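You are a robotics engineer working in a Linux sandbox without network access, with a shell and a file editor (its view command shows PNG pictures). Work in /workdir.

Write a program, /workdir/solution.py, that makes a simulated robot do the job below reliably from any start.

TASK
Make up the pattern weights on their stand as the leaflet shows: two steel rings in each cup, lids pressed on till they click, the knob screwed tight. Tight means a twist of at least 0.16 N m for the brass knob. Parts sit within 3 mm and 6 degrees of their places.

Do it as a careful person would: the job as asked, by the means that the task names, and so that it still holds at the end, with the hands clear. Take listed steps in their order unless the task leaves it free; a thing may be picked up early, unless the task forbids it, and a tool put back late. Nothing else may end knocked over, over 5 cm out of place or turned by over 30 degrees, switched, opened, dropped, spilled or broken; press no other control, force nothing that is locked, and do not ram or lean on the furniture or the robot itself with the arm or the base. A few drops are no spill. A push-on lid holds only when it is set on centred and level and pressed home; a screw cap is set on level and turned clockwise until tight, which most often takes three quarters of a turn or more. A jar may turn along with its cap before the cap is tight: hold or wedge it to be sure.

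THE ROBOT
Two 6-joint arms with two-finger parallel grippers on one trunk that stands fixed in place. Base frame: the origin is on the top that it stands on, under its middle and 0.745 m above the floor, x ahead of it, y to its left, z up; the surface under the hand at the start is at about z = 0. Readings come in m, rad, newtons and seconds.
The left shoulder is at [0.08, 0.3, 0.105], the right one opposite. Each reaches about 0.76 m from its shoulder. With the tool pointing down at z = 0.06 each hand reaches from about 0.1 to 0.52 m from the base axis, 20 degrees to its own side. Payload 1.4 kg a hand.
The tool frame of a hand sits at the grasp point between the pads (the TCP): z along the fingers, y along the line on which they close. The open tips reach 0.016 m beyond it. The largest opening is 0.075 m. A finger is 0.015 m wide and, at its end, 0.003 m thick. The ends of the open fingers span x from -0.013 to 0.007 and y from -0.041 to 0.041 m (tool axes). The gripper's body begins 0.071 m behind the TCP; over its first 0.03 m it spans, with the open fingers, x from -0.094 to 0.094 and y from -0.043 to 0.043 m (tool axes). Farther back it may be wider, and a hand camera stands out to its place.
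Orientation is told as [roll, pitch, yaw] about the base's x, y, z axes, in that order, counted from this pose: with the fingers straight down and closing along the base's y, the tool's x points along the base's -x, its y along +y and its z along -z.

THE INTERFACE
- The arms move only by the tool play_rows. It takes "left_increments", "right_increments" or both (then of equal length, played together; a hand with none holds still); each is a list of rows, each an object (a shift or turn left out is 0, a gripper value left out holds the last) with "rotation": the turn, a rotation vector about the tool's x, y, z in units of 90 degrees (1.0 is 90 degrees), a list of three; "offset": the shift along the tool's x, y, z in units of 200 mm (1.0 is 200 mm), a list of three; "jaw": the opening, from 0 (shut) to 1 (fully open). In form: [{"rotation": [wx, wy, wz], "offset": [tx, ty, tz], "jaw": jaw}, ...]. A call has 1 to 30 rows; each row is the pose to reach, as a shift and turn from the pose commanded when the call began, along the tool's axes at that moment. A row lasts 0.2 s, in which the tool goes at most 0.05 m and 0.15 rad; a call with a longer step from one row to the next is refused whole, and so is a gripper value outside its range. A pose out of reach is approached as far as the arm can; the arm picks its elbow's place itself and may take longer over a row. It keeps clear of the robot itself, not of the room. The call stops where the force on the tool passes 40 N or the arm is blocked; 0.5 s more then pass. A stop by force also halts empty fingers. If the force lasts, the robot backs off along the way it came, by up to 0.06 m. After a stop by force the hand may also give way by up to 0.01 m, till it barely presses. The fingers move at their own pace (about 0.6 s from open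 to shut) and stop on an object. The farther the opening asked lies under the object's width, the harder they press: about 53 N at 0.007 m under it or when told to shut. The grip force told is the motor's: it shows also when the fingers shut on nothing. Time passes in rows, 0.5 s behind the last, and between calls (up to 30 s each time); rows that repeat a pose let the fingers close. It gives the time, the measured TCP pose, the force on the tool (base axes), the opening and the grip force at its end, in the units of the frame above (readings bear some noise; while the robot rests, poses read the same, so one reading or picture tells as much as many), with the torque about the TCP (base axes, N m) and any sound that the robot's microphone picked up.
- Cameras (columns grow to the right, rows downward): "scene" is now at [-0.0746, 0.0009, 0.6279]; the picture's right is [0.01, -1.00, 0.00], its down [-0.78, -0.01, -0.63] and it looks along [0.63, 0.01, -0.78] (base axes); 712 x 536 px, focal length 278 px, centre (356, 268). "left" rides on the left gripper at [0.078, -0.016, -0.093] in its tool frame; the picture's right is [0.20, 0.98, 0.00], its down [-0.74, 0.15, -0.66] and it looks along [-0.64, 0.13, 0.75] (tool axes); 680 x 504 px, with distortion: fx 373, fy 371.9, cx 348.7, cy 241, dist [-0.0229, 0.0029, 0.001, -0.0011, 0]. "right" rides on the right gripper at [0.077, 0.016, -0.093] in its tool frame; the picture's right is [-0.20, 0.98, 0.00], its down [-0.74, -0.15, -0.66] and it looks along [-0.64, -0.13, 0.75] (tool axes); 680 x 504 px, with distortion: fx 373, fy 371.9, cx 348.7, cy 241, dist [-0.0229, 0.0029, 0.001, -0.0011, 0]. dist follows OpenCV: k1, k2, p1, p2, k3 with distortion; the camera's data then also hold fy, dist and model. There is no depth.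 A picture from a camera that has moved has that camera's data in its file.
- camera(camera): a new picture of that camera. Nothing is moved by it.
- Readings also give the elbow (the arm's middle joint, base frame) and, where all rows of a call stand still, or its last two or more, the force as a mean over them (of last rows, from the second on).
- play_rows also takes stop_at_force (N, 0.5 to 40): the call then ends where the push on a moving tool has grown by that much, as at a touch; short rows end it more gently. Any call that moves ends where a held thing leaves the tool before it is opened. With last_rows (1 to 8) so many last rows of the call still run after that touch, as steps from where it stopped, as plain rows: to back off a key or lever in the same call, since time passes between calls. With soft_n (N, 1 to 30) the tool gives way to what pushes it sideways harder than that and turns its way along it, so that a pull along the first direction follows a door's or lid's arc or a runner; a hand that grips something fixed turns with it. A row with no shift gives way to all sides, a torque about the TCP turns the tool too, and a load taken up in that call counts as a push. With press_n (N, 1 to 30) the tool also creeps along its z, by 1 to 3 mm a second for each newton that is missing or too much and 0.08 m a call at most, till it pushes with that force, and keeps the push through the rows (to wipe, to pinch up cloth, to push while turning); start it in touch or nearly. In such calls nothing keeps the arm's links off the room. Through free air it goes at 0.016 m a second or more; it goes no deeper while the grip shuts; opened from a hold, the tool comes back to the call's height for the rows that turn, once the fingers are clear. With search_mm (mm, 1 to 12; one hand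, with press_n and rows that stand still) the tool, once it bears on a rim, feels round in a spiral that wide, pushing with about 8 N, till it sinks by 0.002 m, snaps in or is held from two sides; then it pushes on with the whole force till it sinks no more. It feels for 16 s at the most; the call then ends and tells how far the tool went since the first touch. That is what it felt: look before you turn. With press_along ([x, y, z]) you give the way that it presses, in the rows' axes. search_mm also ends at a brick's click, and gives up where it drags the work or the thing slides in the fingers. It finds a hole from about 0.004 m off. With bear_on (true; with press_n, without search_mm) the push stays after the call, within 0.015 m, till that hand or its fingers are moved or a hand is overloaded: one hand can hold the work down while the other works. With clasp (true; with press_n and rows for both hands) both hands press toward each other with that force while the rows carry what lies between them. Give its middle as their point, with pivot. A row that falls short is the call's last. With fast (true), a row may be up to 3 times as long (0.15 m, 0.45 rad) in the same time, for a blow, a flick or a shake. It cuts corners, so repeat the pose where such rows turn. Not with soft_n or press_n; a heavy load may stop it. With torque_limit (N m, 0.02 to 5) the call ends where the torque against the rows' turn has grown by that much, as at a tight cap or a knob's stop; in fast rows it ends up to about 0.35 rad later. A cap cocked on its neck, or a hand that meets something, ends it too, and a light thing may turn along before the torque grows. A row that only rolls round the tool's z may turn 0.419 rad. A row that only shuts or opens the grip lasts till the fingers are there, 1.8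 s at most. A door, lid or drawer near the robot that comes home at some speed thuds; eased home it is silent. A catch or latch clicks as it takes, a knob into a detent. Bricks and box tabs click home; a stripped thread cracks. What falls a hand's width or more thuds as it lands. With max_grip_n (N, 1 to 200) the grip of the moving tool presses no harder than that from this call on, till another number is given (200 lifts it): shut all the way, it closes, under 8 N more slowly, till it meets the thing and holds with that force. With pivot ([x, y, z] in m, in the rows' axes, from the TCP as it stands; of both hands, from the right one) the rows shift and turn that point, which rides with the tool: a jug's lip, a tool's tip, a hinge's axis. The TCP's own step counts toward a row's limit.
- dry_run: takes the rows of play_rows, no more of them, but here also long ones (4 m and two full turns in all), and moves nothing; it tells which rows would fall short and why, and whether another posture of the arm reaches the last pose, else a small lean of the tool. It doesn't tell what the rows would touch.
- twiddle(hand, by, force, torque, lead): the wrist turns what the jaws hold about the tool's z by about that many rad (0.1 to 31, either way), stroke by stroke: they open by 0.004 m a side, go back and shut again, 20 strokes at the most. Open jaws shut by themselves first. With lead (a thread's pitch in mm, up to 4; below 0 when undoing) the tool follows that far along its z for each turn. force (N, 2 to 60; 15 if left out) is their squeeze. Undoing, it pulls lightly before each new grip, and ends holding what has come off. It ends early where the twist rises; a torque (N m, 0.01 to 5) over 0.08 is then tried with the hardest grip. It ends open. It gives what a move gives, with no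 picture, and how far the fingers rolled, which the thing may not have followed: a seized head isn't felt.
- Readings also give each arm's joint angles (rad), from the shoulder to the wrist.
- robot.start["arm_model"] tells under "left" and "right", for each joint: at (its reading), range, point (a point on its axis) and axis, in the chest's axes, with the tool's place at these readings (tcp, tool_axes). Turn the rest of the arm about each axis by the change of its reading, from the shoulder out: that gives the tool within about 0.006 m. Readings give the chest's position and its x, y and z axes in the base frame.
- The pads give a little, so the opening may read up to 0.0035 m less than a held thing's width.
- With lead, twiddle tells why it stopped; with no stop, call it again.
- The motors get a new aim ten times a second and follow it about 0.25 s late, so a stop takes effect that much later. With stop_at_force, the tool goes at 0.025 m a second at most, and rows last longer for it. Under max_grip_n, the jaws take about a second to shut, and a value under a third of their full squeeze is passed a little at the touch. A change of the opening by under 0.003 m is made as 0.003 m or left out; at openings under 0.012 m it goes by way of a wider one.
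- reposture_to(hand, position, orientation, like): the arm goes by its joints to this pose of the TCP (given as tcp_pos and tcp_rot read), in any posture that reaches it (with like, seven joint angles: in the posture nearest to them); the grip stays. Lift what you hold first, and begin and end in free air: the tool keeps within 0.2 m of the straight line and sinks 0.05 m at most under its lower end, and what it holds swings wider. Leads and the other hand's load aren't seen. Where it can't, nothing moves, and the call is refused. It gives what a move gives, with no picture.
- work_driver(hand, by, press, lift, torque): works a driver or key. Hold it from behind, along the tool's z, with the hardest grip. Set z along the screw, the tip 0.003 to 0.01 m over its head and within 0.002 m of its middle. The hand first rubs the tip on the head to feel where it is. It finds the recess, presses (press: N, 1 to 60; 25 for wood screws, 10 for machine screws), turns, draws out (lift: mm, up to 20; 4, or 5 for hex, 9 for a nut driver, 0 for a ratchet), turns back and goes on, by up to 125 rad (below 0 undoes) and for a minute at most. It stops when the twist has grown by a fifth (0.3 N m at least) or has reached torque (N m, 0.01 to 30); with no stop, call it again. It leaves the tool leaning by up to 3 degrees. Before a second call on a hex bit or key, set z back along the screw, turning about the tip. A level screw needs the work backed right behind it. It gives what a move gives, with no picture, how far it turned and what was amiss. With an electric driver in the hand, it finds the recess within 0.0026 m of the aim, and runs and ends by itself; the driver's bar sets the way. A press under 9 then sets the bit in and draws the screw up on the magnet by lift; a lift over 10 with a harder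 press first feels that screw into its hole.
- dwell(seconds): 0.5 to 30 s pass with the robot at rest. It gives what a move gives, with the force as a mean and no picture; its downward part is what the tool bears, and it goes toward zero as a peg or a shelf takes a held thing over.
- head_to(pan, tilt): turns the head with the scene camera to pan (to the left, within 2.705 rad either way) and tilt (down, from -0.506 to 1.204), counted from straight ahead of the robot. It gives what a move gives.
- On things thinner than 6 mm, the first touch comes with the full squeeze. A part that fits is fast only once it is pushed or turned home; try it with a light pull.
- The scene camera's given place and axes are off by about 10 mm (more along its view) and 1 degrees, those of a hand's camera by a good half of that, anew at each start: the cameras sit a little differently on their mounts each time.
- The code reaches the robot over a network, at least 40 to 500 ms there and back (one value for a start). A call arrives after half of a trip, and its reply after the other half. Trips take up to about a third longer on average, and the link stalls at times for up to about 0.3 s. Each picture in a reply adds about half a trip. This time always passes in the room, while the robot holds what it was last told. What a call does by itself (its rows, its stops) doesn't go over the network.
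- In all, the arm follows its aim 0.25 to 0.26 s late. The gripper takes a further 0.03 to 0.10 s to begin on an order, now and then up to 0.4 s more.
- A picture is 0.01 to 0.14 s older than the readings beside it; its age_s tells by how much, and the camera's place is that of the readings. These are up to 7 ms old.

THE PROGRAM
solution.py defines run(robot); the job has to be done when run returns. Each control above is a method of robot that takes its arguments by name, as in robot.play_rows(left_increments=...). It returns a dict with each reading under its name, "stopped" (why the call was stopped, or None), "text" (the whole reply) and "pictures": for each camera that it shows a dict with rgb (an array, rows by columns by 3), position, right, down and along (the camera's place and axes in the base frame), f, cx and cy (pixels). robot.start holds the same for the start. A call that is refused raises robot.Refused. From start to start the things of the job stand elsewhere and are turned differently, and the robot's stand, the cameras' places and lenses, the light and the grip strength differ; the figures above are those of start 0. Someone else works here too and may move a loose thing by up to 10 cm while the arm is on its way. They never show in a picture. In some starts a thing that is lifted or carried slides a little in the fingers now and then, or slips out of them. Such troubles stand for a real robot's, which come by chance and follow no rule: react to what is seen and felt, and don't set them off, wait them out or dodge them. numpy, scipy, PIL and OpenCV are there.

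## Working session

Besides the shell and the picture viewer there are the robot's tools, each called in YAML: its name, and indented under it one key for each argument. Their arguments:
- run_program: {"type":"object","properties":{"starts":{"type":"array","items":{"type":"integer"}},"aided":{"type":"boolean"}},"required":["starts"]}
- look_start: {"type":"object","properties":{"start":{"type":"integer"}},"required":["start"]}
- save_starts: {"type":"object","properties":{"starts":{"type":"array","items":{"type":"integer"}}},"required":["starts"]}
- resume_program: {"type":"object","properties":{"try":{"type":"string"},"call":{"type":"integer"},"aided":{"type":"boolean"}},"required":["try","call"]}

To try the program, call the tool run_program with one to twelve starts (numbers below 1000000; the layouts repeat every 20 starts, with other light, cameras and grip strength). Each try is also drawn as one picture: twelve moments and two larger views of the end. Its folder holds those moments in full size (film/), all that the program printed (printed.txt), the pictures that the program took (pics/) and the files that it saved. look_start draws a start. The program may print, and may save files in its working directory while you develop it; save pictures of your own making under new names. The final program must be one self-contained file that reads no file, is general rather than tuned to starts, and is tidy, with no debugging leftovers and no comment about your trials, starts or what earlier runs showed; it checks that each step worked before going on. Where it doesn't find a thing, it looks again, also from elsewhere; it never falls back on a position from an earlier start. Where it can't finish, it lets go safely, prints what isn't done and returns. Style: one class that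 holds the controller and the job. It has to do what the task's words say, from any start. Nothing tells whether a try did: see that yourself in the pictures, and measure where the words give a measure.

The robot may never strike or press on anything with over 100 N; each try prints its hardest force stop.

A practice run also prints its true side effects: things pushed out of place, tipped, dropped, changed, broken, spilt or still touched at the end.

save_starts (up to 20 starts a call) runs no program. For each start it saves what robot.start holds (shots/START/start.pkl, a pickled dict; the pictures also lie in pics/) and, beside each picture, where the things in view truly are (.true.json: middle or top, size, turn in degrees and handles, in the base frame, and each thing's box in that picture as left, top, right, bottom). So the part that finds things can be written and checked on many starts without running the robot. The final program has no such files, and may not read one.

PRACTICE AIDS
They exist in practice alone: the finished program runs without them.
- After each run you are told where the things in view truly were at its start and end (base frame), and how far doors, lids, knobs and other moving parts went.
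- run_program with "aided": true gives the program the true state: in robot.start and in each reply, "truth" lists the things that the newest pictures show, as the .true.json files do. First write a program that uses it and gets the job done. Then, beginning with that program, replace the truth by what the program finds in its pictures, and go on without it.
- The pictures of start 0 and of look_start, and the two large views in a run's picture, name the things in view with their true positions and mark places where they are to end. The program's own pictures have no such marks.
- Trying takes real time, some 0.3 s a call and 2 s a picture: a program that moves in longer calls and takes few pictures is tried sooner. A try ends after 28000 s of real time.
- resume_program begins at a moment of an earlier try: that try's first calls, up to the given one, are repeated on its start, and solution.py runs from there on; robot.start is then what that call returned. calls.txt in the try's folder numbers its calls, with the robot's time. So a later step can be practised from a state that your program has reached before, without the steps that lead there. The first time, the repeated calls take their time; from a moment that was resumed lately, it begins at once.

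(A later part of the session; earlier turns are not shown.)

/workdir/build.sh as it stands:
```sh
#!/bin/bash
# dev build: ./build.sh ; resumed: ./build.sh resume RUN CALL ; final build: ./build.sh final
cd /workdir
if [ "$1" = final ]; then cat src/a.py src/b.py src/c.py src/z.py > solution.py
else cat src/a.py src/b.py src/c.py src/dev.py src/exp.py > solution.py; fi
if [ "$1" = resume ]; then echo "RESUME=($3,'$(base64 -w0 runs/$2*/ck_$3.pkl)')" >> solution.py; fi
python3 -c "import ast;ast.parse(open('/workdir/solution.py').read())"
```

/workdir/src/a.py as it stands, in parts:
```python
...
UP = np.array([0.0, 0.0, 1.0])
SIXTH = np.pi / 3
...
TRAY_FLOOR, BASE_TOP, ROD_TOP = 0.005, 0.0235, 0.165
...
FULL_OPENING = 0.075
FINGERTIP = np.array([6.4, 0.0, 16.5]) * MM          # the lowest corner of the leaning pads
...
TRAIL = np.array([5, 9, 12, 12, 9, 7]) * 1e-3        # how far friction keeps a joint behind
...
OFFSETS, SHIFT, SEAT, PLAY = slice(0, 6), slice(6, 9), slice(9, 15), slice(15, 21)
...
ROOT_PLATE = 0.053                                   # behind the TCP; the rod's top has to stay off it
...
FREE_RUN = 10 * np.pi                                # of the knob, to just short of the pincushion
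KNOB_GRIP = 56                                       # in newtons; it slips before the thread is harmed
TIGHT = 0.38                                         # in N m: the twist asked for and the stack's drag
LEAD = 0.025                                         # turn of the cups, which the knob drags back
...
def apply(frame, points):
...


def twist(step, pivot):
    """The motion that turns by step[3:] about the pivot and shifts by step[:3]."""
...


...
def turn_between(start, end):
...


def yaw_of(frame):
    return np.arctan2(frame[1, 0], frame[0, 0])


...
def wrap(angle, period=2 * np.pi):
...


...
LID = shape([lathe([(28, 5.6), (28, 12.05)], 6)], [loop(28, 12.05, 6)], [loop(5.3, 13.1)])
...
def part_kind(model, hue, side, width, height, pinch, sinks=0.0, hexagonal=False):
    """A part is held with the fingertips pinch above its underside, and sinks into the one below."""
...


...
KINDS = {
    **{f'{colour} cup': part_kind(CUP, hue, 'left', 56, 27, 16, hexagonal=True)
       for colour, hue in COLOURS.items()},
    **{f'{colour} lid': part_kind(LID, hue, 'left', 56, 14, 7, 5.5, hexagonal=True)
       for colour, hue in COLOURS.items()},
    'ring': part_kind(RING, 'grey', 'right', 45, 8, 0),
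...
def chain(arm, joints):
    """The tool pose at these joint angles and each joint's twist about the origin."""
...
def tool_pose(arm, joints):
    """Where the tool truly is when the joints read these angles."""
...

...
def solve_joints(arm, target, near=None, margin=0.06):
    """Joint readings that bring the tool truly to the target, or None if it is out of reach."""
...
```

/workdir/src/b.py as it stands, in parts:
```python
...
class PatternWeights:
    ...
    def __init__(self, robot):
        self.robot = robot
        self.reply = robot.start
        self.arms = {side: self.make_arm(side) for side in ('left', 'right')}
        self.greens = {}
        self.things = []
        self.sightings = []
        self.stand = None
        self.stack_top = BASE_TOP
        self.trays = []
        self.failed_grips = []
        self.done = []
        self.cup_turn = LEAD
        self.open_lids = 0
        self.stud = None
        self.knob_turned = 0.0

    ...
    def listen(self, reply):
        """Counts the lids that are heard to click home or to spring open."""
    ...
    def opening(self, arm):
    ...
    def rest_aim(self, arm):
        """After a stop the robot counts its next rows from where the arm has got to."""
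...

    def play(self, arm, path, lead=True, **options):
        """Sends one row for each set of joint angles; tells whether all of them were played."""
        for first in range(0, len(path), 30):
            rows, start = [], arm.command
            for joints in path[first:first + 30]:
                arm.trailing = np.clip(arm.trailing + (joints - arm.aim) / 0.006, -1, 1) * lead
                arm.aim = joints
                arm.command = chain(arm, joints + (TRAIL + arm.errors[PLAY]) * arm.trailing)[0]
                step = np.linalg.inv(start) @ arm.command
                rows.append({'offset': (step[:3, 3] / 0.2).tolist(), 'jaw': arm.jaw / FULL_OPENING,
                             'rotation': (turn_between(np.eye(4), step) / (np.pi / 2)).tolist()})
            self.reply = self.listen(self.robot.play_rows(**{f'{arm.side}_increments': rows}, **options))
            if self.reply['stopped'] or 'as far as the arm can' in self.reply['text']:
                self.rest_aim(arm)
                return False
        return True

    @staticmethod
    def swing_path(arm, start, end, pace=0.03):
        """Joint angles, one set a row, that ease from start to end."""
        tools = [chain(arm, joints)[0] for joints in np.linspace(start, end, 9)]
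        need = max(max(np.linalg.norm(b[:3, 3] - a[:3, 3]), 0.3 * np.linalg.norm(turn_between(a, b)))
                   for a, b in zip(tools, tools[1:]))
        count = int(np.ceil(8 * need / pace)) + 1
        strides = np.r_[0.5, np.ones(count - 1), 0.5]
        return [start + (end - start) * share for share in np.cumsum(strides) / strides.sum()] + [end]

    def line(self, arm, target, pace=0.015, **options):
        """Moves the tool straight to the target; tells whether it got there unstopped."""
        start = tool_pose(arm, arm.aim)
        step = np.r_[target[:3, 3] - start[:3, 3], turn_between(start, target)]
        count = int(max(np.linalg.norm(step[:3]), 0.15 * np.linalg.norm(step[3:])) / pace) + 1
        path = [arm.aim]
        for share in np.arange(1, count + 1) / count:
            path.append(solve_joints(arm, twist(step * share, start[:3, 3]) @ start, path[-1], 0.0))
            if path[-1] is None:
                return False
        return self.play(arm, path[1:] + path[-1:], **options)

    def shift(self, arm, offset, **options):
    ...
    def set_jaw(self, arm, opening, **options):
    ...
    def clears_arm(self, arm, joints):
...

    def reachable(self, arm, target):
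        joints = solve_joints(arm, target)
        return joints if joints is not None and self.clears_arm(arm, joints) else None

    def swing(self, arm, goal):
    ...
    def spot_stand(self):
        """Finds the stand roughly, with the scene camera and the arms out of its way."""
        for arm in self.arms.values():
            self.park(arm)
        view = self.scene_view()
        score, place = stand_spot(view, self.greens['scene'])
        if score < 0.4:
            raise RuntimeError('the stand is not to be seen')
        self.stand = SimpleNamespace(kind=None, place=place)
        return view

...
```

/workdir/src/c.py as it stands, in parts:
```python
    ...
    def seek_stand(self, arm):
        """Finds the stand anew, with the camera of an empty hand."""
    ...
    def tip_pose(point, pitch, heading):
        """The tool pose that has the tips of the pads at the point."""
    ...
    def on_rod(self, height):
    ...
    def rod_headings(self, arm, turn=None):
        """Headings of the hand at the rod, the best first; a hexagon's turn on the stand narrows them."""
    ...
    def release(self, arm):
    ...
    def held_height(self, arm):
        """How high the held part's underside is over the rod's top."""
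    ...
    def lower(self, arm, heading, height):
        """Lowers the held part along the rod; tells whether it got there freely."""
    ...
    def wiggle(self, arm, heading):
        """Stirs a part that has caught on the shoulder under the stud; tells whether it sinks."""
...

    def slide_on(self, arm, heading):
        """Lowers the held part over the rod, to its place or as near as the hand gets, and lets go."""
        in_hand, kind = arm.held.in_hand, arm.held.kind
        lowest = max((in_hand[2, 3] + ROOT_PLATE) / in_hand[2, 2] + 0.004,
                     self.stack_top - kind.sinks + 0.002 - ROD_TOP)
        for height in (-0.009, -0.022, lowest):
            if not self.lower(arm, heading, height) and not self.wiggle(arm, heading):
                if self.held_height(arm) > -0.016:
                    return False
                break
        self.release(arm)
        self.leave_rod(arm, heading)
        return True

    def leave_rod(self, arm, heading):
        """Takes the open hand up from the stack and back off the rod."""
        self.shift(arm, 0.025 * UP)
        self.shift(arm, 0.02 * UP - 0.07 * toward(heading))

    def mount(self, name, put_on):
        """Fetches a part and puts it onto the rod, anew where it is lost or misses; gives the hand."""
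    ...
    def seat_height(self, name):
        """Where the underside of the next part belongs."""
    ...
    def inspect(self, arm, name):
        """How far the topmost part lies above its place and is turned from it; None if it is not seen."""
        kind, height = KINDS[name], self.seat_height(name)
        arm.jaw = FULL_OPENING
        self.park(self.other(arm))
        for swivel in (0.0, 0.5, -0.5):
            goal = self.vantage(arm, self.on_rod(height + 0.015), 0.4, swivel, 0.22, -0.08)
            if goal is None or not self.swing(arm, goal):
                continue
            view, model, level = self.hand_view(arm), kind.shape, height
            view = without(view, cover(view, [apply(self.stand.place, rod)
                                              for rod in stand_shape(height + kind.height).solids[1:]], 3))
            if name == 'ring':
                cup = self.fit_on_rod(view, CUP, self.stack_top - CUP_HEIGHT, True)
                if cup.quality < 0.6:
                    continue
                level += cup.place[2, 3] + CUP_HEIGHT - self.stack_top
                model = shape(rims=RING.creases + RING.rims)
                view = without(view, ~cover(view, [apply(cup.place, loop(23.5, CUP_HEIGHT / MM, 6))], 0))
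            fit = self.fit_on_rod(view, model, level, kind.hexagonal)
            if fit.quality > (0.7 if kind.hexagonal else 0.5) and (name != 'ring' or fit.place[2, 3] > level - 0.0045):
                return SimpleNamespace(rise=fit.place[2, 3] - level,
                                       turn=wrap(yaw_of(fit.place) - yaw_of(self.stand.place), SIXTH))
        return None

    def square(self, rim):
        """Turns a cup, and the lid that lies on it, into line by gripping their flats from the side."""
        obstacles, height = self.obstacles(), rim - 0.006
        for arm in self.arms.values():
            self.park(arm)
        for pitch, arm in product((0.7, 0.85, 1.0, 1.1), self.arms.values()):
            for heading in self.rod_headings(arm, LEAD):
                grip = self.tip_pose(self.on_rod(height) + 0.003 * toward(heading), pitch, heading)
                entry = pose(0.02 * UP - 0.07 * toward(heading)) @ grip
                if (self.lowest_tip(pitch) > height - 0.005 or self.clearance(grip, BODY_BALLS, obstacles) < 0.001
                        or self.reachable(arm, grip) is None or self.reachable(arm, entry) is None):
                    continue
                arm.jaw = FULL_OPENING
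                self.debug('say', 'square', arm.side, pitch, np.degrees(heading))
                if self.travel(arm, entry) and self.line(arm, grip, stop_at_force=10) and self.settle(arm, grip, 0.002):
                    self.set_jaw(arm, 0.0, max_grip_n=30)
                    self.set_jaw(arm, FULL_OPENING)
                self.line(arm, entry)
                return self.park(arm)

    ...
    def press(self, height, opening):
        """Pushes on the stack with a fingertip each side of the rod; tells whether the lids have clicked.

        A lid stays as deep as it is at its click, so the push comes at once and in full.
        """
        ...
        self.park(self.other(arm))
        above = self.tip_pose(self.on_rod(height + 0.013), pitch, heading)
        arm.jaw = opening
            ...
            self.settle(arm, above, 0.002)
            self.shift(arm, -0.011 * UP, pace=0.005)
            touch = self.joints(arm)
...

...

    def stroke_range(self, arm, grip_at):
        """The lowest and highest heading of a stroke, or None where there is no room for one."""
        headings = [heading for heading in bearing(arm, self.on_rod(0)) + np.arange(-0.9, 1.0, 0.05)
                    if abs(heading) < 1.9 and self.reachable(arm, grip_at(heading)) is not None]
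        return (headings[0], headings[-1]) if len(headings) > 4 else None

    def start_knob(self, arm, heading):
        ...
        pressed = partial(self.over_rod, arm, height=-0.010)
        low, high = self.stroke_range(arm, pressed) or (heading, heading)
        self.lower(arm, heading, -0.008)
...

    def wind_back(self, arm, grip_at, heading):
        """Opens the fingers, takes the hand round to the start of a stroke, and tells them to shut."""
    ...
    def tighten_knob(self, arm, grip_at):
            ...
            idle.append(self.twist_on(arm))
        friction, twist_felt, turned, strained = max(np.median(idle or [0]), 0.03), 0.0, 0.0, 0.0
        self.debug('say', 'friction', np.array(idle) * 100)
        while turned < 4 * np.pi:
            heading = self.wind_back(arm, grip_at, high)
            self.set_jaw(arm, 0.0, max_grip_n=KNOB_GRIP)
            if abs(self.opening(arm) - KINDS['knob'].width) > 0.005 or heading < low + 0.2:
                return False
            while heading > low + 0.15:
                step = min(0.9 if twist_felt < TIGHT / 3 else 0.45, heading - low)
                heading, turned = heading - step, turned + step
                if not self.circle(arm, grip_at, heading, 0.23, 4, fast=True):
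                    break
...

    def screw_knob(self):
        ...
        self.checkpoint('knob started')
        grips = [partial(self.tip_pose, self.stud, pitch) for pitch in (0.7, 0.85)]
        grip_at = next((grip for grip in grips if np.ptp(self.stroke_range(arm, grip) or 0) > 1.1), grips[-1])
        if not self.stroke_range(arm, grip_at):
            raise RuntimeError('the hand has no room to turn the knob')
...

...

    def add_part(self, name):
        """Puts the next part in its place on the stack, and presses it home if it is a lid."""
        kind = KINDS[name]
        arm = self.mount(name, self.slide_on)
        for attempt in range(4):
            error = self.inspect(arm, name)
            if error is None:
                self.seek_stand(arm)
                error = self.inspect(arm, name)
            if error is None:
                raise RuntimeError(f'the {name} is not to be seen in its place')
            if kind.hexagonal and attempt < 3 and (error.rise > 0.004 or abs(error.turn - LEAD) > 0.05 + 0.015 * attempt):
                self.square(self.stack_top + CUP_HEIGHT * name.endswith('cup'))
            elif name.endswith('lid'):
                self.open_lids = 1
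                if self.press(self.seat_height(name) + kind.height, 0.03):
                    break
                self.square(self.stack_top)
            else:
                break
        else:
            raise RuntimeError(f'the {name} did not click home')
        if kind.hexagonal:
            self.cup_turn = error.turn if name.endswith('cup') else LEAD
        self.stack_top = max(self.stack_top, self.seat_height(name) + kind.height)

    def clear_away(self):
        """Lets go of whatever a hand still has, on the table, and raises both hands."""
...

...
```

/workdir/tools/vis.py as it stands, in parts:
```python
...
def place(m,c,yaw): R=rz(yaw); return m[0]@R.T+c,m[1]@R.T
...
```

```bash
cd /workdir; cat runs/03[5-9]*/log.txt runs/04*/log.txt | grep -o "heard: [^']*" | sort | uniq -c
python3 - <<'E'
import re
s=open('src/a.py').read()
s=re.sub(r'LEAD = .*\n','',s)
s=s.replace("part_kind(LID, hue, 'left', 56, 14, 7, 5.5, hexagonal=True)","part_kind(LID, hue, 'left', 56, 13.2, 7, 5.5, hexagonal=True)")
s=s.replace('''def yaw_of(frame):''','''def glide(start, end, pace, turn_pace):
    """Poses that lead straight from start to end, in steps no longer than the paces."""
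    step = np.r_[end[:3, 3] - start[:3, 3], turn_between(start, end)]
    count = int(max(np.linalg.norm(step[:3]) / pace, np.linalg.norm(step[3:]) / turn_pace)) + 1
    return [twist(step * share, start[:3, 3]) @ start for share in np.arange(1, count + 1) / count]


def yaw_of(frame):''')
open('src/a.py','w').write(s)

s=open('src/b.py').read()
s=s.replace('self.cup_turn = LEAD','self.cup_turn = 0.0')
a=s.index('    def play(self, arm, path'); b=s.index('    @staticmethod\n    def swing_path')
s=s[:a]+'''    def play(self, arm, path, lead=True, **options):
        """Sends rows that lead through the sets of joint angles; tells whether all of them were played."""
        commands, speed = [arm.command], 3 if options.get('fast') else 1
        for joints in path:
            arm.trailing = np.clip(arm.trailing + (joints - arm.aim) / 0.006, -1, 1) * lead
            arm.aim = joints
            arm.command = chain(arm, joints + (TRAIL + arm.errors[PLAY]) * arm.trailing)[0]
            commands += glide(commands[-1], arm.command, 0.049 * speed, 0.148 * speed)
        for first in range(0, len(commands) - 1, 30):
            rows = [{'offset': (step[:3, 3] / 0.2).tolist(), 'jaw': arm.jaw / FULL_OPENING,
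                     'rotation': (turn_between(np.eye(4), step) / (np.pi / 2)).tolist()}
                    for step in np.linalg.inv(commands[first]) @ commands[first + 1:first + 31]]
            self.reply = self.listen(self.robot.play_rows(**{f'{arm.side}_increments': rows}, **options))
            if self.reply['stopped'] or 'as far as the arm can' in self.reply['text']:
                self.rest_aim(arm)
                return False
        return True

'''+s[b:]
a=s.index('        start = tool_pose(arm, arm.aim)\n        step = np.r_[target'); b=s.index('            if path[-1] is None:\n                return False\n        return self.play(arm, path[1:] + path[-1:]')
s=s[:a]+'''        path = [arm.aim]
        for tool in glide(tool_pose(arm, arm.aim), target, pace, pace / 0.15):
            path.append(solve_joints(arm, tool, path[-1], 0.0))
'''+s[b:]
s=s.replace('''    def reachable(self, arm, target):
        joints = solve_joints(arm, target)
        return joints if joints is not None and self.clears_arm(arm, joints) else None
''','''    def reachable(self, arm, target, bend=0.55):
        """Joint angles for a pose, with the elbow bent enough for the arm to follow well, or None."""
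        joints = solve_joints(arm, target)
        return joints if joints is not None and joints[2] > bend and self.clears_arm(arm, joints) else None
''')
open('src/b.py','w').write(s)

c=open('src/c.py').read()
a=c.index('    def slide_on(self, arm, heading):'); b=c.index('    def leave_rod(')
c=c[:a]+'''    def slide_on(self, arm, heading):
        """Lowers the held part over the rod, until the fingertips are just over the stack, and lets go."""
        in_hand, kind = arm.held.in_hand, arm.held.kind
        lowest = max((in_hand[2, 3] + ROOT_PLATE) / in_hand[2, 2] + 0.004,
                     self.stack_top + max(0.002 - kind.sinks, 0.007 - kind.pinch) - ROD_TOP)
        sag = 0.0
        for height in (-0.009, -0.022, lowest):
            if not self.lower(arm, heading, height + sag) and not self.wiggle(arm, heading):
                if self.held_height(arm) > -0.016:
                    return False
                break
            sag = max(height - self.held_height(arm), 0.0) if height < -0.02 else 0.0
        self.release(arm)
        self.leave_rod(arm, heading)
        return True

'''+c[b:]
c=c.replace('''        """How far the topmost part lies above its place and is turned from it; None if it is not seen."""''','''        """How far the topmost part lies above its place, and the top hexagon's turn; None if it is not seen."""''')
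c=c.replace('''                return SimpleNamespace(rise=fit.place[2, 3] - level,
                                       turn=wrap(yaw_of(fit.place) - yaw_of(self.stand.place), SIXTH))''','''                turn = yaw_of((cup if name == 'ring' else fit).place) - yaw_of(self.stand.place)
                return SimpleNamespace(rise=fit.place[2, 3] - level, turn=wrap(turn, SIXTH))''')
c=c.replace('def square(self, rim):','def square(self, rim, turn=0.0):').replace('self.rod_headings(arm, LEAD)','self.rod_headings(arm, turn)')
c=c.replace('''        above = self.tip_pose(self.on_rod(height + 0.013), pitch, heading)''','''        above = self.tip_pose(self.on_rod(height + 0.014), pitch, heading)''').replace('self.shift(arm, -0.011 * UP, pace=0.005)','self.shift(arm, -0.008 * UP, pace=0.005)')
c=c.replace('''    def stroke_range(self, arm, grip_at):''','''    def stroke_range(self, arm, grip_at, bend=0.85):''').replace('self.reachable(arm, grip_at(heading)) is not None]','self.reachable(arm, grip_at(heading), bend) is not None]')
c=c.replace('self.stroke_range(arm, pressed) or','self.stroke_range(arm, pressed, 0.55) or')
c=c.replace('''        while turned < 4 * np.pi:
            heading = self.wind_back(arm, grip_at, high)
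            self.set_jaw(arm, 0.0, max_grip_n=KNOB_GRIP)
            if abs(self.opening(arm) - KINDS['knob'].width) > 0.005 or heading < low + 0.2:
                return False
            while heading > low + 0.15:
                step = min(0.9 if twist_felt < TIGHT / 3 else 0.45, heading - low)
                heading, turned = heading - step, turned + step
''','''        for _ in range(int((FREE_RUN + 5 * np.pi - self.knob_turned) / max(high - low, 0.3)) + 1):
            heading = self.wind_back(arm, grip_at, high)
            self.set_jaw(arm, 0.0, max_grip_n=KNOB_GRIP)
            while heading > low + 0.15 and abs(self.opening(arm) - KINDS['knob'].width) < 0.005:
                step = min(0.9 if twist_felt < TIGHT / 3 else 0.45, heading - low)
                heading -= step
''')
c=c.replace('friction, twist_felt, turned, strained = max(np.median(idle or [0]), 0.03), 0.0, 0.0, 0.0','friction, twist_felt, strained = max(np.median(idle or [0]), 0.03), 0.0, 0.0')
c=c.replace('''        grips = [partial(self.tip_pose, self.stud, pitch) for pitch in (0.7, 0.85)]
        grip_at = next((grip for grip in grips if np.ptp(self.stroke_range(arm, grip) or 0) > 1.1), grips[-1])
''','''        grip_at = max((partial(self.tip_pose, self.stud, pitch) for pitch in (0.7, 0.85, 1.0)),
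                      key=lambda grip: min(np.ptp(self.stroke_range(arm, grip) or 0), 1.6))
''')
a=c.index('    def add_part(self, name):'); b=c.index('    def clear_away(self):')
c=c[:a]+'''    def add_part(self, name):
        """Puts the next part in its place on the stack, and presses it home if it is a lid."""
        kind, is_lid = KINDS[name], name.endswith('lid')
        top = max(self.stack_top, self.seat_height(name) + kind.height)
        rim, overturn = self.stack_top if is_lid else top, 0.0
        self.open_lids += is_lid
        arm = self.mount(name, self.slide_on)
        for attempt in range(4):
            error = self.inspect(arm, name)
            if error is None:
                self.seek_stand(arm)
                error = self.inspect(arm, name)
            if error is None:
                raise RuntimeError(f'the {name} is not to be seen in its place')
            askew = abs(error.turn) > 0.05 + 0.01 * attempt or kind.hexagonal and error.rise > 0.004
            if askew and attempt < 3 and name != 'pincushion':
                overturn -= np.clip(error.turn, -0.05, 0.05) * (attempt > 0)
                self.square(rim, overturn)
            elif not is_lid or self.press(top, 0.03):
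                break
            else:
                self.square(rim)
        else:
            raise RuntimeError(f'the {name} did not click home')
        self.cup_turn, self.stack_top = 0.0 if is_lid else error.turn, top

'''+c[b:]
c=c.replace('''        for arm in self.arms.values():
            tip = apply(self.tool(arm), FINGERTIP)
''','''        for arm in self.arms.values():
            self.rest_aim(arm)
            tip = apply(self.tool(arm), FINGERTIP)
''')
open('src/c.py','w').write(c)
E
./build.sh; grep -n LEAD solution.py; grep -n "def tighten_knob" -A34 src/c.py
```

```text
      6 heard: pop
      1 heard: pop, pop, pop
     41 heard: snap
      1 heard: snap, snap
      1 heard: thud
568:    def tighten_knob(self, arm, grip_at):
569-        """Turns the knob on until the twist, less the arm's own friction, is ample.
570-
571-        The steps are brisk, as the weights creep round for as long as the knob rubs on them.
572-        """
573-        low, high = self.stroke_range(arm, grip_at)
574-        high = self.wind_back(arm, grip_at, high)
575-        arm.jaw, idle = KINDS['knob'].width + 0.012, []
576-        for heading in np.linspace(high, low, 5)[1:]:
577-            if not self.circle(arm, grip_at, heading, 0.1, 4):
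578-                low = self.heading_now(arm) + 0.1
579-                break
580-            idle.append(self.twist_on(arm))
581-        friction, twist_felt, strained = max(np.median(idle or [0]), 0.03), 0.0, 0.0
582-        self.debug('say', 'friction', np.array(idle) * 100)
583-        for _ in range(int((FREE_RUN + 5 * np.pi - self.knob_turned) / max(high - low, 0.3)) + 1):
584-            heading = self.wind_back(arm, grip_at, high)
585-            self.set_jaw(arm, 0.0, max_grip_n=KNOB_GRIP)
586-            while heading > low + 0.15 and abs(self.opening(arm) - KINDS['knob'].width) < 0.005:
587-                step = min(0.9 if twist_felt < TIGHT / 3 else 0.45, heading - low)
588-                heading -= step
589-                if not self.circle(arm, grip_at, heading, 0.23, 4, fast=True):
590-                    break
591-                twist_felt = self.twist_on(arm) - friction
592-                self.debug('knob', arm, 'tighten')
593-                strained = strained + step if twist_felt > 0.6 * TIGHT else 0.0
594-                if twist_felt > TIGHT or strained > 1.7:
595-                    return True
596-        return False
597-
598-    def screw_knob(self):
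599-        arm = self.mount('knob', self.start_knob)
600-        self.checkpoint('knob started')
601-        grip_at = max((partial(self.tip_pose, self.stud, pitch) for pitch in (0.7, 0.85, 1.0)),
602-                      key=lambda grip: min(np.ptp(self.stroke_range(arm, grip) or 0), 1.6))
```

run_program:
  starts: [0,3,7,8,10,11,12,14]
  aided: true

```text
start 0: the program ran to its end; ended at 1592 s after 612 calls; force stops 0; side effects: none; picture: runs/045_start0/film.png
truly, at the start (base frame, m): weight stand middle [0.395, 0.078, 0.083], turned -102.0 degrees; weight cup middle [0.3, 0.301, 0.018], turned -101.0 degrees; steel ring middle [0.324, -0.131, 0.009], turned -91.0 degrees; steel ring middle [0.419, -0.133, 0.009], turned -91.0 degrees; weight cup middle [0.333, 0.482, 0.018], turned -101.0 degrees; steel ring middle [0.323, -0.203, 0.009], turned -91.0 degrees; steel ring middle [0.418, -0.205, 0.009], turned -91.0 degrees; weight cup middle [0.316, 0.391, 0.018], turned -101.0 degrees; steel ring middle [0.322, -0.275, 0.009], turned -91.0 degrees; steel ring middle [0.417, -0.277, 0.009], turned -91.0 degrees; ring pincushion middle [0.415, -0.346, 0.018], turned -91.0 degrees; weight lid middle [0.415, 0.373, 0.012], turned -101.0 degrees; weight lid middle [0.398, 0.282, 0.012], turned -101.0 degrees; weight lid middle [0.431, 0.463, 0.012], turned -101.0 degrees; brass knob middle [0.32, -0.344, 0.015], turned -91.0 degrees; ring tray middle [0.372, -0.237, 0.007], turned -91.0 degrees
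truly, at the end (base frame, m): weight stand middle [0.395, 0.078, 0.083], turned -102.0 degrees; weight cup middle [0.395, 0.078, 0.037], turned -162.0 degrees; weight cup middle [0.395, 0.078, 0.072], turned -163.0 degrees; weight cup middle [0.395, 0.079, 0.106], turned -163.0 degrees; ring pincushion middle [0.396, 0.078, 0.14], turned -34.0 degrees; weight lid middle [0.395, 0.078, 0.052], turned -162.0 degrees; weight lid middle [0.395, 0.078, 0.086], turned -103.0 degrees; weight lid middle [0.395, 0.079, 0.121], turned -163.0 degrees; brass knob middle [0.395, 0.078, 0.165], turned -32.0 degrees; cup tray middle [0.365, 0.382, 0.007], turned -101.0 degrees; ring tray middle [0.372, -0.237, 0.007], turned -91.0 degrees

start 3: the program ran to its end; ended at 1699 s after 585 calls; force stops 0; side effects: none; picture: runs/045_start3/film.png
truly, at the start (base frame, m): weight stand middle [0.288, -0.018, 0.083], turned -95.0 degrees; weight cup middle [0.26, 0.169, 0.018], turned -91.0 degrees; steel ring middle [0.263, -0.229, 0.009], turned -86.0 degrees; steel ring middle [0.357, -0.222, 0.009], turned -86.0 degrees; weight cup middle [0.264, 0.353, 0.018], turned -91.0 degrees; steel ring middle [0.268, -0.301, 0.009], turned -86.0 degrees; steel ring middle [0.363, -0.293, 0.009], turned -86.0 degrees; weight cup middle [0.262, 0.261, 0.018], turned -91.0 degrees; steel ring middle [0.274, -0.372, 0.009], turned -86.0 degrees; steel ring middle [0.368, -0.365, 0.009], turned -86.0 degrees; ring pincushion middle [0.374, -0.434, 0.018], turned -86.0 degrees; weight lid middle [0.362, 0.258, 0.012], turned -91.0 degrees; weight lid middle [0.36, 0.166, 0.012], turned -91.0 degrees; weight lid middle [0.364, 0.35, 0.012], turned -91.0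 degrees; ring tray middle [0.32, -0.33, 0.007], turned -86.0 degrees; cup tray middle [0.312, 0.26, 0.007], turned -91.0 degrees
truly, at the end (base frame, m): weight stand middle [0.288, -0.018, 0.083], turned -95.0 degrees; weight cup middle [0.288, -0.018, 0.037], turned -155.0 degrees; weight cup middle [0.288, -0.018, 0.072], turned 145.0 degrees; weight cup middle [0.287, -0.018, 0.106], turned -95.0 degrees; ring pincushion middle [0.287, -0.019, 0.14], turned -11.0 degrees; weight lid middle [0.288, -0.018, 0.052], turned -155.0 degrees; weight lid middle [0.288, -0.018, 0.086], turned -156.0 degrees; weight lid middle [0.287, -0.018, 0.121], turned -154.0 degrees; brass knob middle [0.288, -0.018, 0.165], turned -1.0 degrees; ring tray middle [0.321, -0.329, 0.007], turned -86.0 degrees; cup tray middle [0.312, 0.26, 0.007], turned -91.0 degrees

start 7: the program ran to its end; ended at 941 s after 373 calls; force stops 0; side effects: weights lid beige is still touched; picture: runs/045_start7/film.png
truly, at the start (base frame, m): weight stand middle [0.36, -0.006, 0.083], turned -84.0 degrees; weight cup middle [0.289, 0.191, 0.018], turned -93.0 degrees; steel ring middle [0.3, -0.196, 0.009], turned -89.0 degrees; steel ring middle [0.395, -0.194, 0.009], turned -89.0 degrees; weight cup middle [0.299, 0.375, 0.018], turned -93.0 degrees; steel ring middle [0.301, -0.268, 0.009], turned -89.0 degrees; steel ring middle [0.396, -0.266, 0.009], turned -89.0 degrees; weight cup middle [0.294, 0.283, 0.018], turned -93.0 degrees; steel ring middle [0.303, -0.34, 0.009], turned -89.0 degrees; steel ring middle [0.398, -0.338, 0.009], turned -89.0 degrees; ring pincushion middle [0.399, -0.407, 0.018], turned -89.0 degrees; weight lid middle [0.394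, 0.277, 0.012], turned -93.0 degrees; weight lid middle [0.389, 0.185, 0.012], turned -93.0 degrees; weight lid middle [0.399, 0.369, 0.012], turned -93.0 degrees; brass knob middle [0.304, -0.409, 0.015], turned -89.0 degrees; cup tray middle [0.344, 0.28, 0.007], turned -93.0 degrees
truly, at the end (base frame, m): weight stand middle [0.384, 0.001, 0.083], turned -101.0 degrees; weight cup middle [0.384, 0.001, 0.037], turned -160.0 degrees; steel ring middle [0.383, 0.0, 0.075], turned -77.0 degrees; weight cup middle [0.384, 0.0, 0.072], turned 140.0 degrees; steel ring middle [0.397, -0.266, 0.009], turned -89.0 degrees; weight cup middle [0.298, 0.295, 0.018], turned -93.0 degrees; steel ring middle [0.398, -0.338, 0.009], turned -89.0 degrees; ring pincushion middle [0.399, -0.407, 0.018], turned -89.0 degrees; weight lid middle [0.384, 0.001, 0.052], turned -160.0 degrees; weight lid middle [0.214, 0.019, 0.01], turned -150.0 degrees; weight lid middle [0.403, 0.382, 0.012], turned -93.0 degrees; brass knob middle [0.304, -0.409, 0.015], turned -89.0 degrees; ring tray middle [0.352, -0.3, 0.007], turned -89.0 degrees; cup tray middle [0.348, 0.294, 0.007], turned -93.0 degrees; pattern weight set leaflet middle [0.613, -0.027, 0.133], turned -91.0 degrees
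Not done: wooden lid, purple cup, ring, ring, purple lid, pincushion, knob (there is no free spot for the wooden lid).
The hands could not be cleared (there is no free spot for the wooden lid).

start 8: the program ran to its end; ended at 1762 s after 591 calls; force stops 0; side effects: none; picture: runs/045_start8/film.png
truly, at the start (base frame, m): weight stand middle [0.388, 0.019, 0.083], turned -105.0 degrees; weight cup middle [0.343, 0.237, 0.018], turned -79.0 degrees; steel ring middle [0.298, -0.173, 0.009], turned -92.0 degrees; steel ring middle [0.393, -0.176, 0.009], turned -92.0 degrees; weight cup middle [0.307, 0.417, 0.018], turned -79.0 degrees; steel ring middle [0.295, -0.244, 0.009], turned -92.0 degrees; steel ring middle [0.39, -0.248, 0.009], turned -92.0 degrees; weight cup middle [0.325, 0.327, 0.018], turned -79.0 degrees; steel ring middle [0.292, -0.316, 0.009], turned -92.0 degrees; steel ring middle [0.387, -0.32, 0.009], turned -92.0 degrees; ring pincushion middle [0.385, -0.389, 0.018], turned -92.0 degrees; weight lid middle [0.423, 0.347, 0.012], turned -79.0 degrees; weight lid middle [0.441, 0.256, 0.012], turned -79.0 degrees; weight lid middle [0.405, 0.437, 0.012], turned -79.0 degrees; brass knob middle [0.29, -0.385, 0.015], turned -92.0 degrees; cup tray middle [0.374, 0.337, 0.007], turned -79.0 degrees
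truly, at the end (base frame, m): weight stand middle [0.388, 0.019, 0.083], turned -105.0 degrees; weight cup middle [0.388, 0.02, 0.037], turned -104.0 degrees; weight cup middle [0.388, 0.019, 0.072], turned -105.0 degrees; weight cup middle [0.389, 0.019, 0.106], turned -105.0 degrees; ring pincushion middle [0.388, 0.019, 0.14], turned -23.0 degrees; weight lid middle [0.388, 0.02, 0.052], turned -105.0 degrees; weight lid middle [0.388, 0.019, 0.086], turned -105.0 degrees; weight lid middle [0.389, 0.019, 0.121], turned -105.0 degrees; brass knob middle [0.388, 0.019, 0.165], turned -23.0 degrees; cup tray middle [0.374, 0.337, 0.007], turned -79.0 degrees; ring tray middle [0.344, -0.279, 0.007], turned -92.0 degrees

start 10: the program ran to its end; ended at 1615 s after 582 calls; force stops 0; side effects: none; picture: runs/045_start10/film.png
truly, at the start (base frame, m): weight stand middle [0.333, 0.073, 0.083], turned -92.0 degrees; weight cup middle [0.29, 0.289, 0.018], turned -73.0 degrees; steel ring middle [0.296, -0.096, 0.009], turned -101.0 degrees; steel ring middle [0.389, -0.114, 0.009], turned -101.0 degrees; weight cup middle [0.237, 0.465, 0.018], turned -73.0 degrees; steel ring middle [0.283, -0.167, 0.009], turned -101.0 degrees; steel ring middle [0.376, -0.184, 0.009], turned -101.0 degrees; weight cup middle [0.264, 0.377, 0.018], turned -73.0 degrees; steel ring middle [0.269, -0.237, 0.009], turned -101.0 degrees; steel ring middle [0.363, -0.255, 0.009], turned -101.0 degrees; ring pincushion middle [0.35, -0.323, 0.018], turned -101.0 degrees; weight lid middle [0.36, 0.405, 0.012], turned -73.0 degrees; weight lid middle [0.386, 0.317, 0.012], turned -73.0 degrees; weight lid middle [0.333, 0.494, 0.012], turned -73.0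 degrees; brass knob middle [0.257, -0.305, 0.015], turned -101.0 degrees; ring tray middle [0.326, -0.208, 0.007], turned -101.0 degrees
truly, at the end (base frame, m): weight stand middle [0.333, 0.073, 0.083], turned -92.0 degrees; weight cup middle [0.333, 0.073, 0.037], turned -152.0 degrees; weight cup middle [0.333, 0.073, 0.072], turned 148.0 degrees; weight cup middle [0.334, 0.074, 0.106], turned 148.0 degrees; ring pincushion middle [0.333, 0.073, 0.14], turned -40.0 degrees; weight lid middle [0.333, 0.073, 0.052], turned -152.0 degrees; weight lid middle [0.333, 0.073, 0.086], turned -152.0 degrees; weight lid middle [0.334, 0.074, 0.121], turned -153.0 degrees; brass knob middle [0.333, 0.073, 0.165], turned -8.0 degrees; cup tray middle [0.312, 0.391, 0.007], turned -73.0 degrees; ring tray middle [0.326, -0.208, 0.007], turned -101.0 degrees

start 11: the program ran to its end; ended at 1439 s after 565 calls; force stops 0; side effects: none; picture: runs/045_start11/film.png
truly, at the start (base frame, m): weight stand middle [0.351, -0.041, 0.083], turned -90.0 degrees; weight cup middle [0.309, 0.153, 0.018], turned -78.0 degrees; steel ring middle [0.29, -0.207, 0.009], turned -87.0 degrees; steel ring middle [0.385, -0.202, 0.009], turned -87.0 degrees; weight cup middle [0.272, 0.333, 0.018], turned -78.0 degrees; steel ring middle [0.293, -0.278, 0.009], turned -87.0 degrees; steel ring middle [0.388, -0.274, 0.009], turned -87.0 degrees; weight cup middle [0.29, 0.243, 0.018], turned -78.0 degrees; steel ring middle [0.297, -0.35, 0.009], turned -87.0 degrees; steel ring middle [0.392, -0.346, 0.009], turned -87.0 degrees; ring pincushion middle [0.395, -0.415, 0.018], turned -87.0 degrees; weight lid middle [0.388, 0.264, 0.012], turned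 -78.0 degrees; weight lid middle [0.407, 0.173, 0.012], turned -78.0 degrees; weight lid middle [0.369, 0.354, 0.012], turned -78.0 degrees; brass knob middle [0.3, -0.419, 0.015], turned -87.0 degrees; ring tray middle [0.345, -0.309, 0.007], turned -87.0 degrees
truly, at the end (base frame, m): weight stand middle [0.351, -0.041, 0.083], turned -90.0 degrees; weight cup middle [0.351, -0.041, 0.037], turned -90.0 degrees; weight cup middle [0.351, -0.041, 0.072], turned -89.0 degrees; weight cup middle [0.351, -0.041, 0.106], turned -150.0 degrees; ring pincushion middle [0.351, -0.041, 0.14], turned -31.0 degrees; weight lid middle [0.351, -0.041, 0.052], turned -150.0 degrees; weight lid middle [0.351, -0.041, 0.086], turned -150.0 degrees; weight lid middle [0.351, -0.041, 0.121], turned -150.0 degrees; brass knob middle [0.351, -0.041, 0.165], turned -29.0 degrees; ring tray middle [0.345, -0.309, 0.007], turned -87.0 degrees; cup tray middle [0.339, 0.253, 0.007], turned -78.0 degrees

start 12: the program ran to its end; ended at 1712 s after 628 calls; force stops 0; side effects: none; picture: runs/045_start12/film.png
truly, at the start (base frame, m): weight stand middle [0.338, 0.108, 0.083], turned -90.0 degrees; weight cup middle [0.322, 0.354, 0.018], turned -98.0 degrees; steel ring middle [0.281, -0.051, 0.009], turned -90.0 degrees; steel ring middle [0.376, -0.052, 0.009], turned -90.0 degrees; steel ring middle [0.281, -0.123, 0.009], turned -90.0 degrees; steel ring middle [0.376, -0.124, 0.009], turned -90.0 degrees; weight cup middle [0.335, 0.445, 0.018], turned -98.0 degrees; steel ring middle [0.28, -0.195, 0.009], turned -90.0 degrees; steel ring middle [0.375, -0.196, 0.009], turned -90.0 degrees; ring pincushion middle [0.375, -0.265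, 0.018], turned -90.0 degrees; weight lid middle [0.434, 0.431, 0.012], turned -98.0 degrees; weight lid middle [0.421, 0.34, 0.012], turned -98.0 degrees; weight lid middle [0.447, 0.522, 0.012], turned -98.0 degrees; brass knob middle [0.28, -0.264, 0.015], turned -90.0 degrees; cup tray middle [0.384, 0.438, 0.007], turned -98.0 degrees; ring tray middle [0.331, -0.157, 0.007], turned -90.0 degrees
truly, at the end (base frame, m): weight stand middle [0.338, 0.108, 0.083], turned -90.0 degrees; weight cup middle [0.338, 0.108, 0.037], turned -149.0 degrees; weight cup middle [0.338, 0.108, 0.072], turned 151.0 degrees; weight cup middle [0.338, 0.108, 0.106], turned 150.0 degrees; ring pincushion middle [0.338, 0.108, 0.142], turned -21.0 degrees; weight lid middle [0.338, 0.108, 0.052], turned 150.0 degrees; weight lid middle [0.338, 0.108, 0.086], turned -148.0 degrees; weight lid middle [0.338, 0.108, 0.122], turned 150.0 degrees; brass knob middle [0.338, 0.108, 0.165], turned -12.0 degrees; cup tray middle [0.384, 0.438, 0.007], turned -98.0 degrees; ring tray middle [0.331, -0.156, 0.007], turned -90.0 degrees

start 14: the program ran to its end; ended at 1580 s after 604 calls; force stops 0; side effects: none; picture: runs/045_start14/film.png
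truly, at the start (base frame, m): weight stand middle [0.328, -0.024, 0.083], turned -74.0 degrees; weight cup middle [0.258, 0.169, 0.018], turned -93.0 degrees; steel ring middle [0.274, -0.22, 0.009], turned -94.0 degrees; steel ring middle [0.369, -0.226, 0.009], turned -94.0 degrees; weight cup middle [0.266, 0.353, 0.018], turned -93.0 degrees; steel ring middle [0.27, -0.292, 0.009], turned -94.0 degrees; steel ring middle [0.365, -0.298, 0.009], turned -94.0 degrees; weight cup middle [0.262, 0.261, 0.018], turned -93.0 degrees; steel ring middle [0.265, -0.364, 0.009], turned -94.0 degrees; steel ring middle [0.36, -0.37, 0.009], turned -94.0 degrees; ring pincushion middle [0.356, -0.438, 0.018], turned -94.0 degrees; weight lid middle [0.362, 0.256, 0.012], turned -93.0 degrees; weight lid middle [0.358, 0.164, 0.012], turned -93.0 degrees; weight lid middle [0.366, 0.348, 0.012], turned -93.0 degrees; ring tray middle [0.318, -0.328, 0.007], turned -94.0 degrees; cup tray middle [0.312, 0.258, 0.007], turned -93.0 degrees
truly, at the end (base frame, m): weight stand middle [0.328, -0.024, 0.083], turned -74.0 degrees; weight cup middle [0.328, -0.024, 0.037], turned -15.0 degrees; weight cup middle [0.328, -0.024, 0.072], turned -75.0 degrees; weight cup middle [0.328, -0.024, 0.106], turned -75.0 degrees; ring pincushion middle [0.327, -0.024, 0.14], turned -23.0 degrees; weight lid middle [0.328, -0.024, 0.052], turned -135.0 degrees; weight lid middle [0.328, -0.024, 0.086], turned -135.0 degrees; weight lid middle [0.328, -0.024, 0.121], turned -135.0 degrees; brass knob middle [0.328, -0.024, 0.165], turned 7.0 degrees; ring tray middle [0.318, -0.328, 0.007], turned -94.0 degrees; cup tray middle [0.312, 0.258, 0.007], turned -93.0 degrees
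```

```bash
cd /workdir; cp -r src src_bak_3; awk '/fetch wooden lid/{f=1} f' runs/045_start7/log.txt | sed -e "s/'//g" | cut -c1-210 | head -75; grep -E "touch|heard" runs/045_start12/log.txt | cut -c1-100
```

```text
[296]    fetch wooden lid left [388.3 186.2   5. ] 0.7 -3
[300]   hover wooden lid q 1.00 [ 0.4 -0.4 -0.1] blend [ 0.2 -0.4  0.1]
[303]   settle 2 [-0.6 -0.6  0.4]
[304]   hover wooden lid q 0.98 [ 1.5 -0.7  1.4] blend [ 1.2 -0.6  1.2]
[304]   placed [387.  185.2   7.4] minus true [-2.   0.2]
[305]   grip lag (fwd,left,up) [-0.6 -0.1 -1.2] tip z 13.1 [-0.1, 0.5, 1.2]
[311]   settle 1 [0.1 0.  0.2]
[313]   view left q 0.62/122 0.77/135 d [-3.6  3.6 13.7] stand [ 0.2 -0.   2.6] tilt 9.6
[313]   view right q 0.54/41 0.86/189 d [-0.5 -0.6  9.8] stand [-0.7  1.9  0.3] tilt 9.5
[313]   aim [-0.8  1.1 12.7] bias [ 2.6 -0.2  1.6] in_hand [ 7.4  1.9 19.7] true [(stand, 360, -6, 83, -84.0, 0)] [(lid, 360, -9, 179, -142.0, 1)]
[315]   settle 2 [-0.1  0.4 -0.3]
[317]   view left q 0.69/108 0.84/99 d [0.7 2.5 8.8] stand [-0.7 -0.2  4.1] tilt 2.9
[317]   view right q 0.58/38 0.93/188 d [0.2 1.  8.7] stand [-0.4  2.4 -0.2] tilt 2.8
[317]   aim [0.5 2.7 9. ] bias [ 2.3 -1.5  3.5] in_hand [ 8.3  2.6 19.7] true [(stand, 360, -6, 83, -84.0, 0)] [(lid, 361, -8, 178, -142.0, 8)]
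[318]   settle 1 [-0.1  0.7  0.1]
[319]   lower True lag [ 1.2 -1.1 13.4] tip z 176.8 [-1.0, 0.8, 4.1]
[319]    MOUNT FAILED -0.922064461199656 0.0548 [(stand, 360, -6, 83, -84.0, 0), (ring, 360, -6, 32, -30.0, 0), (cup, 360, -5, 37, -143.0, 0), (ring, 360, -5, 40, -33.0, 0), (lid, 360, -5, 52, -143.0, 0), (ring
[328]   settle 2 [ 0.3 -1.5 -0.2]
[330]   view left q 0.68/120 0.81/97 d [-3.2  3.5 11.6] stand [-0.6 -0.1  4.1] tilt 0.3
[330]   view right q 0.37/46 0.87/140 d [-0.9 -0.3 12.8] stand [1.8 1.1 0.5] tilt 0.3
[330]   aim [-0.1  0.7 11.2] bias [1.4 0.3 3.8] in_hand [ 9.1  4.2 19.1] true [(stand, 360, -6, 83, -84.0, 0)] [(lid, 358, -10, 181, -143.0, 11)]
[331]   lower True lag [ 3.7 -3.7 13.3] tip z 177.2 [-1.1, 0.3, 5.7]
[331]    MOUNT FAILED -0.922064461199656 0.0548 [(stand, 360, -6, 83, -84.0, 0), (ring, 360, -6, 32, -30.0, 0), (cup, 360, -5, 37, -143.0, 0), (ring, 360, -5, 40, -33.0, 0), (lid, 360, -5, 52, -143.0, 0), (ring
[338]   settle 1 [ 0.7 -0.4 -1. ]
[340]   view left q 0.65/117 0.84/97 d [ 4.2 -5.  11.1] stand [-0.7  1.   4.5] tilt 0.3
[340]   view right q 0.51/39 0.83/192 d [ 5.9 -6.7 11.5] stand [-0.8  2.1  0. ] tilt 0.2
[340]   aim [ 0.8 -1.9 11.5] bias [ 5.  -2.7  3.6] in_hand [ 9.   4.2 18.8] true [(stand, 360, -6, 83, -84.0, 0)] [(lid, 363, -16, 181, -142.0, 11)]
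[341]   settle 1 [ 0.1 -0.2 -0.5]
[342]   lower True lag [ 2.3 -1.7 14.5] tip z 177.9 [-0.1, 0.4, 4.0]
[342]    MOUNT FAILED -0.922064461199656 0.0548 [(stand, 360, -6, 83, -84.0, 0), (ring, 360, -6, 32, -30.0, 0), (cup, 360, -5, 37, -143.0, 0), (ring, 360, -5, 40, -33.0, 0), (lid, 360, -5, 52, -143.0, 0), (ring
[358]   ~play left 30 from [121.8 -18.4 267.4 -36.3 161.6   6.8] to [-90. -27. 168. 113. 157.   0.] off [ 4.6 -1.8 -3.5  1.5  7.2 -0.7]
[373] end 940.6 612.9485096931458
[202]   touch [-1.   0.6  8.9] [0.1, -0.3, 0.2]
[203]   ! play_rows {'fast': True} None ['heard: snap']
[203]   touch [ 1.3  3.5 11.2] [0.0, 0.0, -1.2]
[375]   touch [-0.6 -0.8  5.6] [-0.1, -0.7, 1.0]
[376]   ! play_rows {'fast': True} None ['heard: snap']
[376]   touch [-0.  -1.2  3.5] [-1.4, -0.8, -1.0]
[501]   ! play_rows {} None ['heard: snap']
[501]   touch [0.5 0.2 3.2] [0.0, 1.7, 1.8]
[502]   touch [1.7 1.2 3.8] [1.7, 1.7, -0.7]
```

```bash
cd /workdir; ls runs/045_start7/o3[0-4]*; python3 tools/ov.py 045_start7 3 520 o304 o313l o313r o317l o330l o340l 2>&1 | tail -1; awk '/fetch purple lid/{f=1} f' runs/045_start12/log.txt | sed -e "s/'//g" | cut -c1-250 | grep -E "inspect|press|settle|lower" | head -12
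```

```text
runs/045_start7/o300.jpg
runs/045_start7/o304.jpg
runs/045_start7/o313l.jpg
runs/045_start7/o313r.jpg
runs/045_start7/o317l.jpg
runs/045_start7/o317r.jpg
runs/045_start7/o330l.jpg
runs/045_start7/o330r.jpg
runs/045_start7/o340l.jpg
runs/045_start7/o340r.jpg
[474]   settle 3 [-0.5 -0.1 -0.2]
[481]   settle 1 [-0.9  1.1 -0.6]
[484]   settle 1 [-0.6  0.1 -0.7]
[485]   lower True lag [ 0.  -0.1 -1.9] tip z 165.2 [0.5, -0.3, 1.1]
[486]   lower True lag [-0.2  0.3 -2. ] tip z 152.1 [0.9, -0.9, 0.6]
[487]   lower True lag [-0.8  0.3 -2.4] tip z 130.5 [1.3, -0.6, 1.2]
[493]   inspect q 0.76/123 [1.2 0.8 3.8] yaw -0.6 tilt 0.4 [(stand, 338, 108, 83, -90.0, 0)] [(cup, 338, 108, 106, 150.0, 0), (ring, 338, 108, 109, -99.0, 0), (lid, 338, 108, 122, 149.0, 0)]
[493]   press right 0.6 0.9725177210856176
[500]   settle 3 [ 0.2 -0.9 -2.2]
[511]   settle 3 [-1.4 -0.4 -1.6]
[518]   settle 1 [ 0.1 -0.  -2.4]
[521]   lower True lag [-0.2 -0.3 -3.6] tip z 162.8 [1.2, 2.1, 0.7]
```

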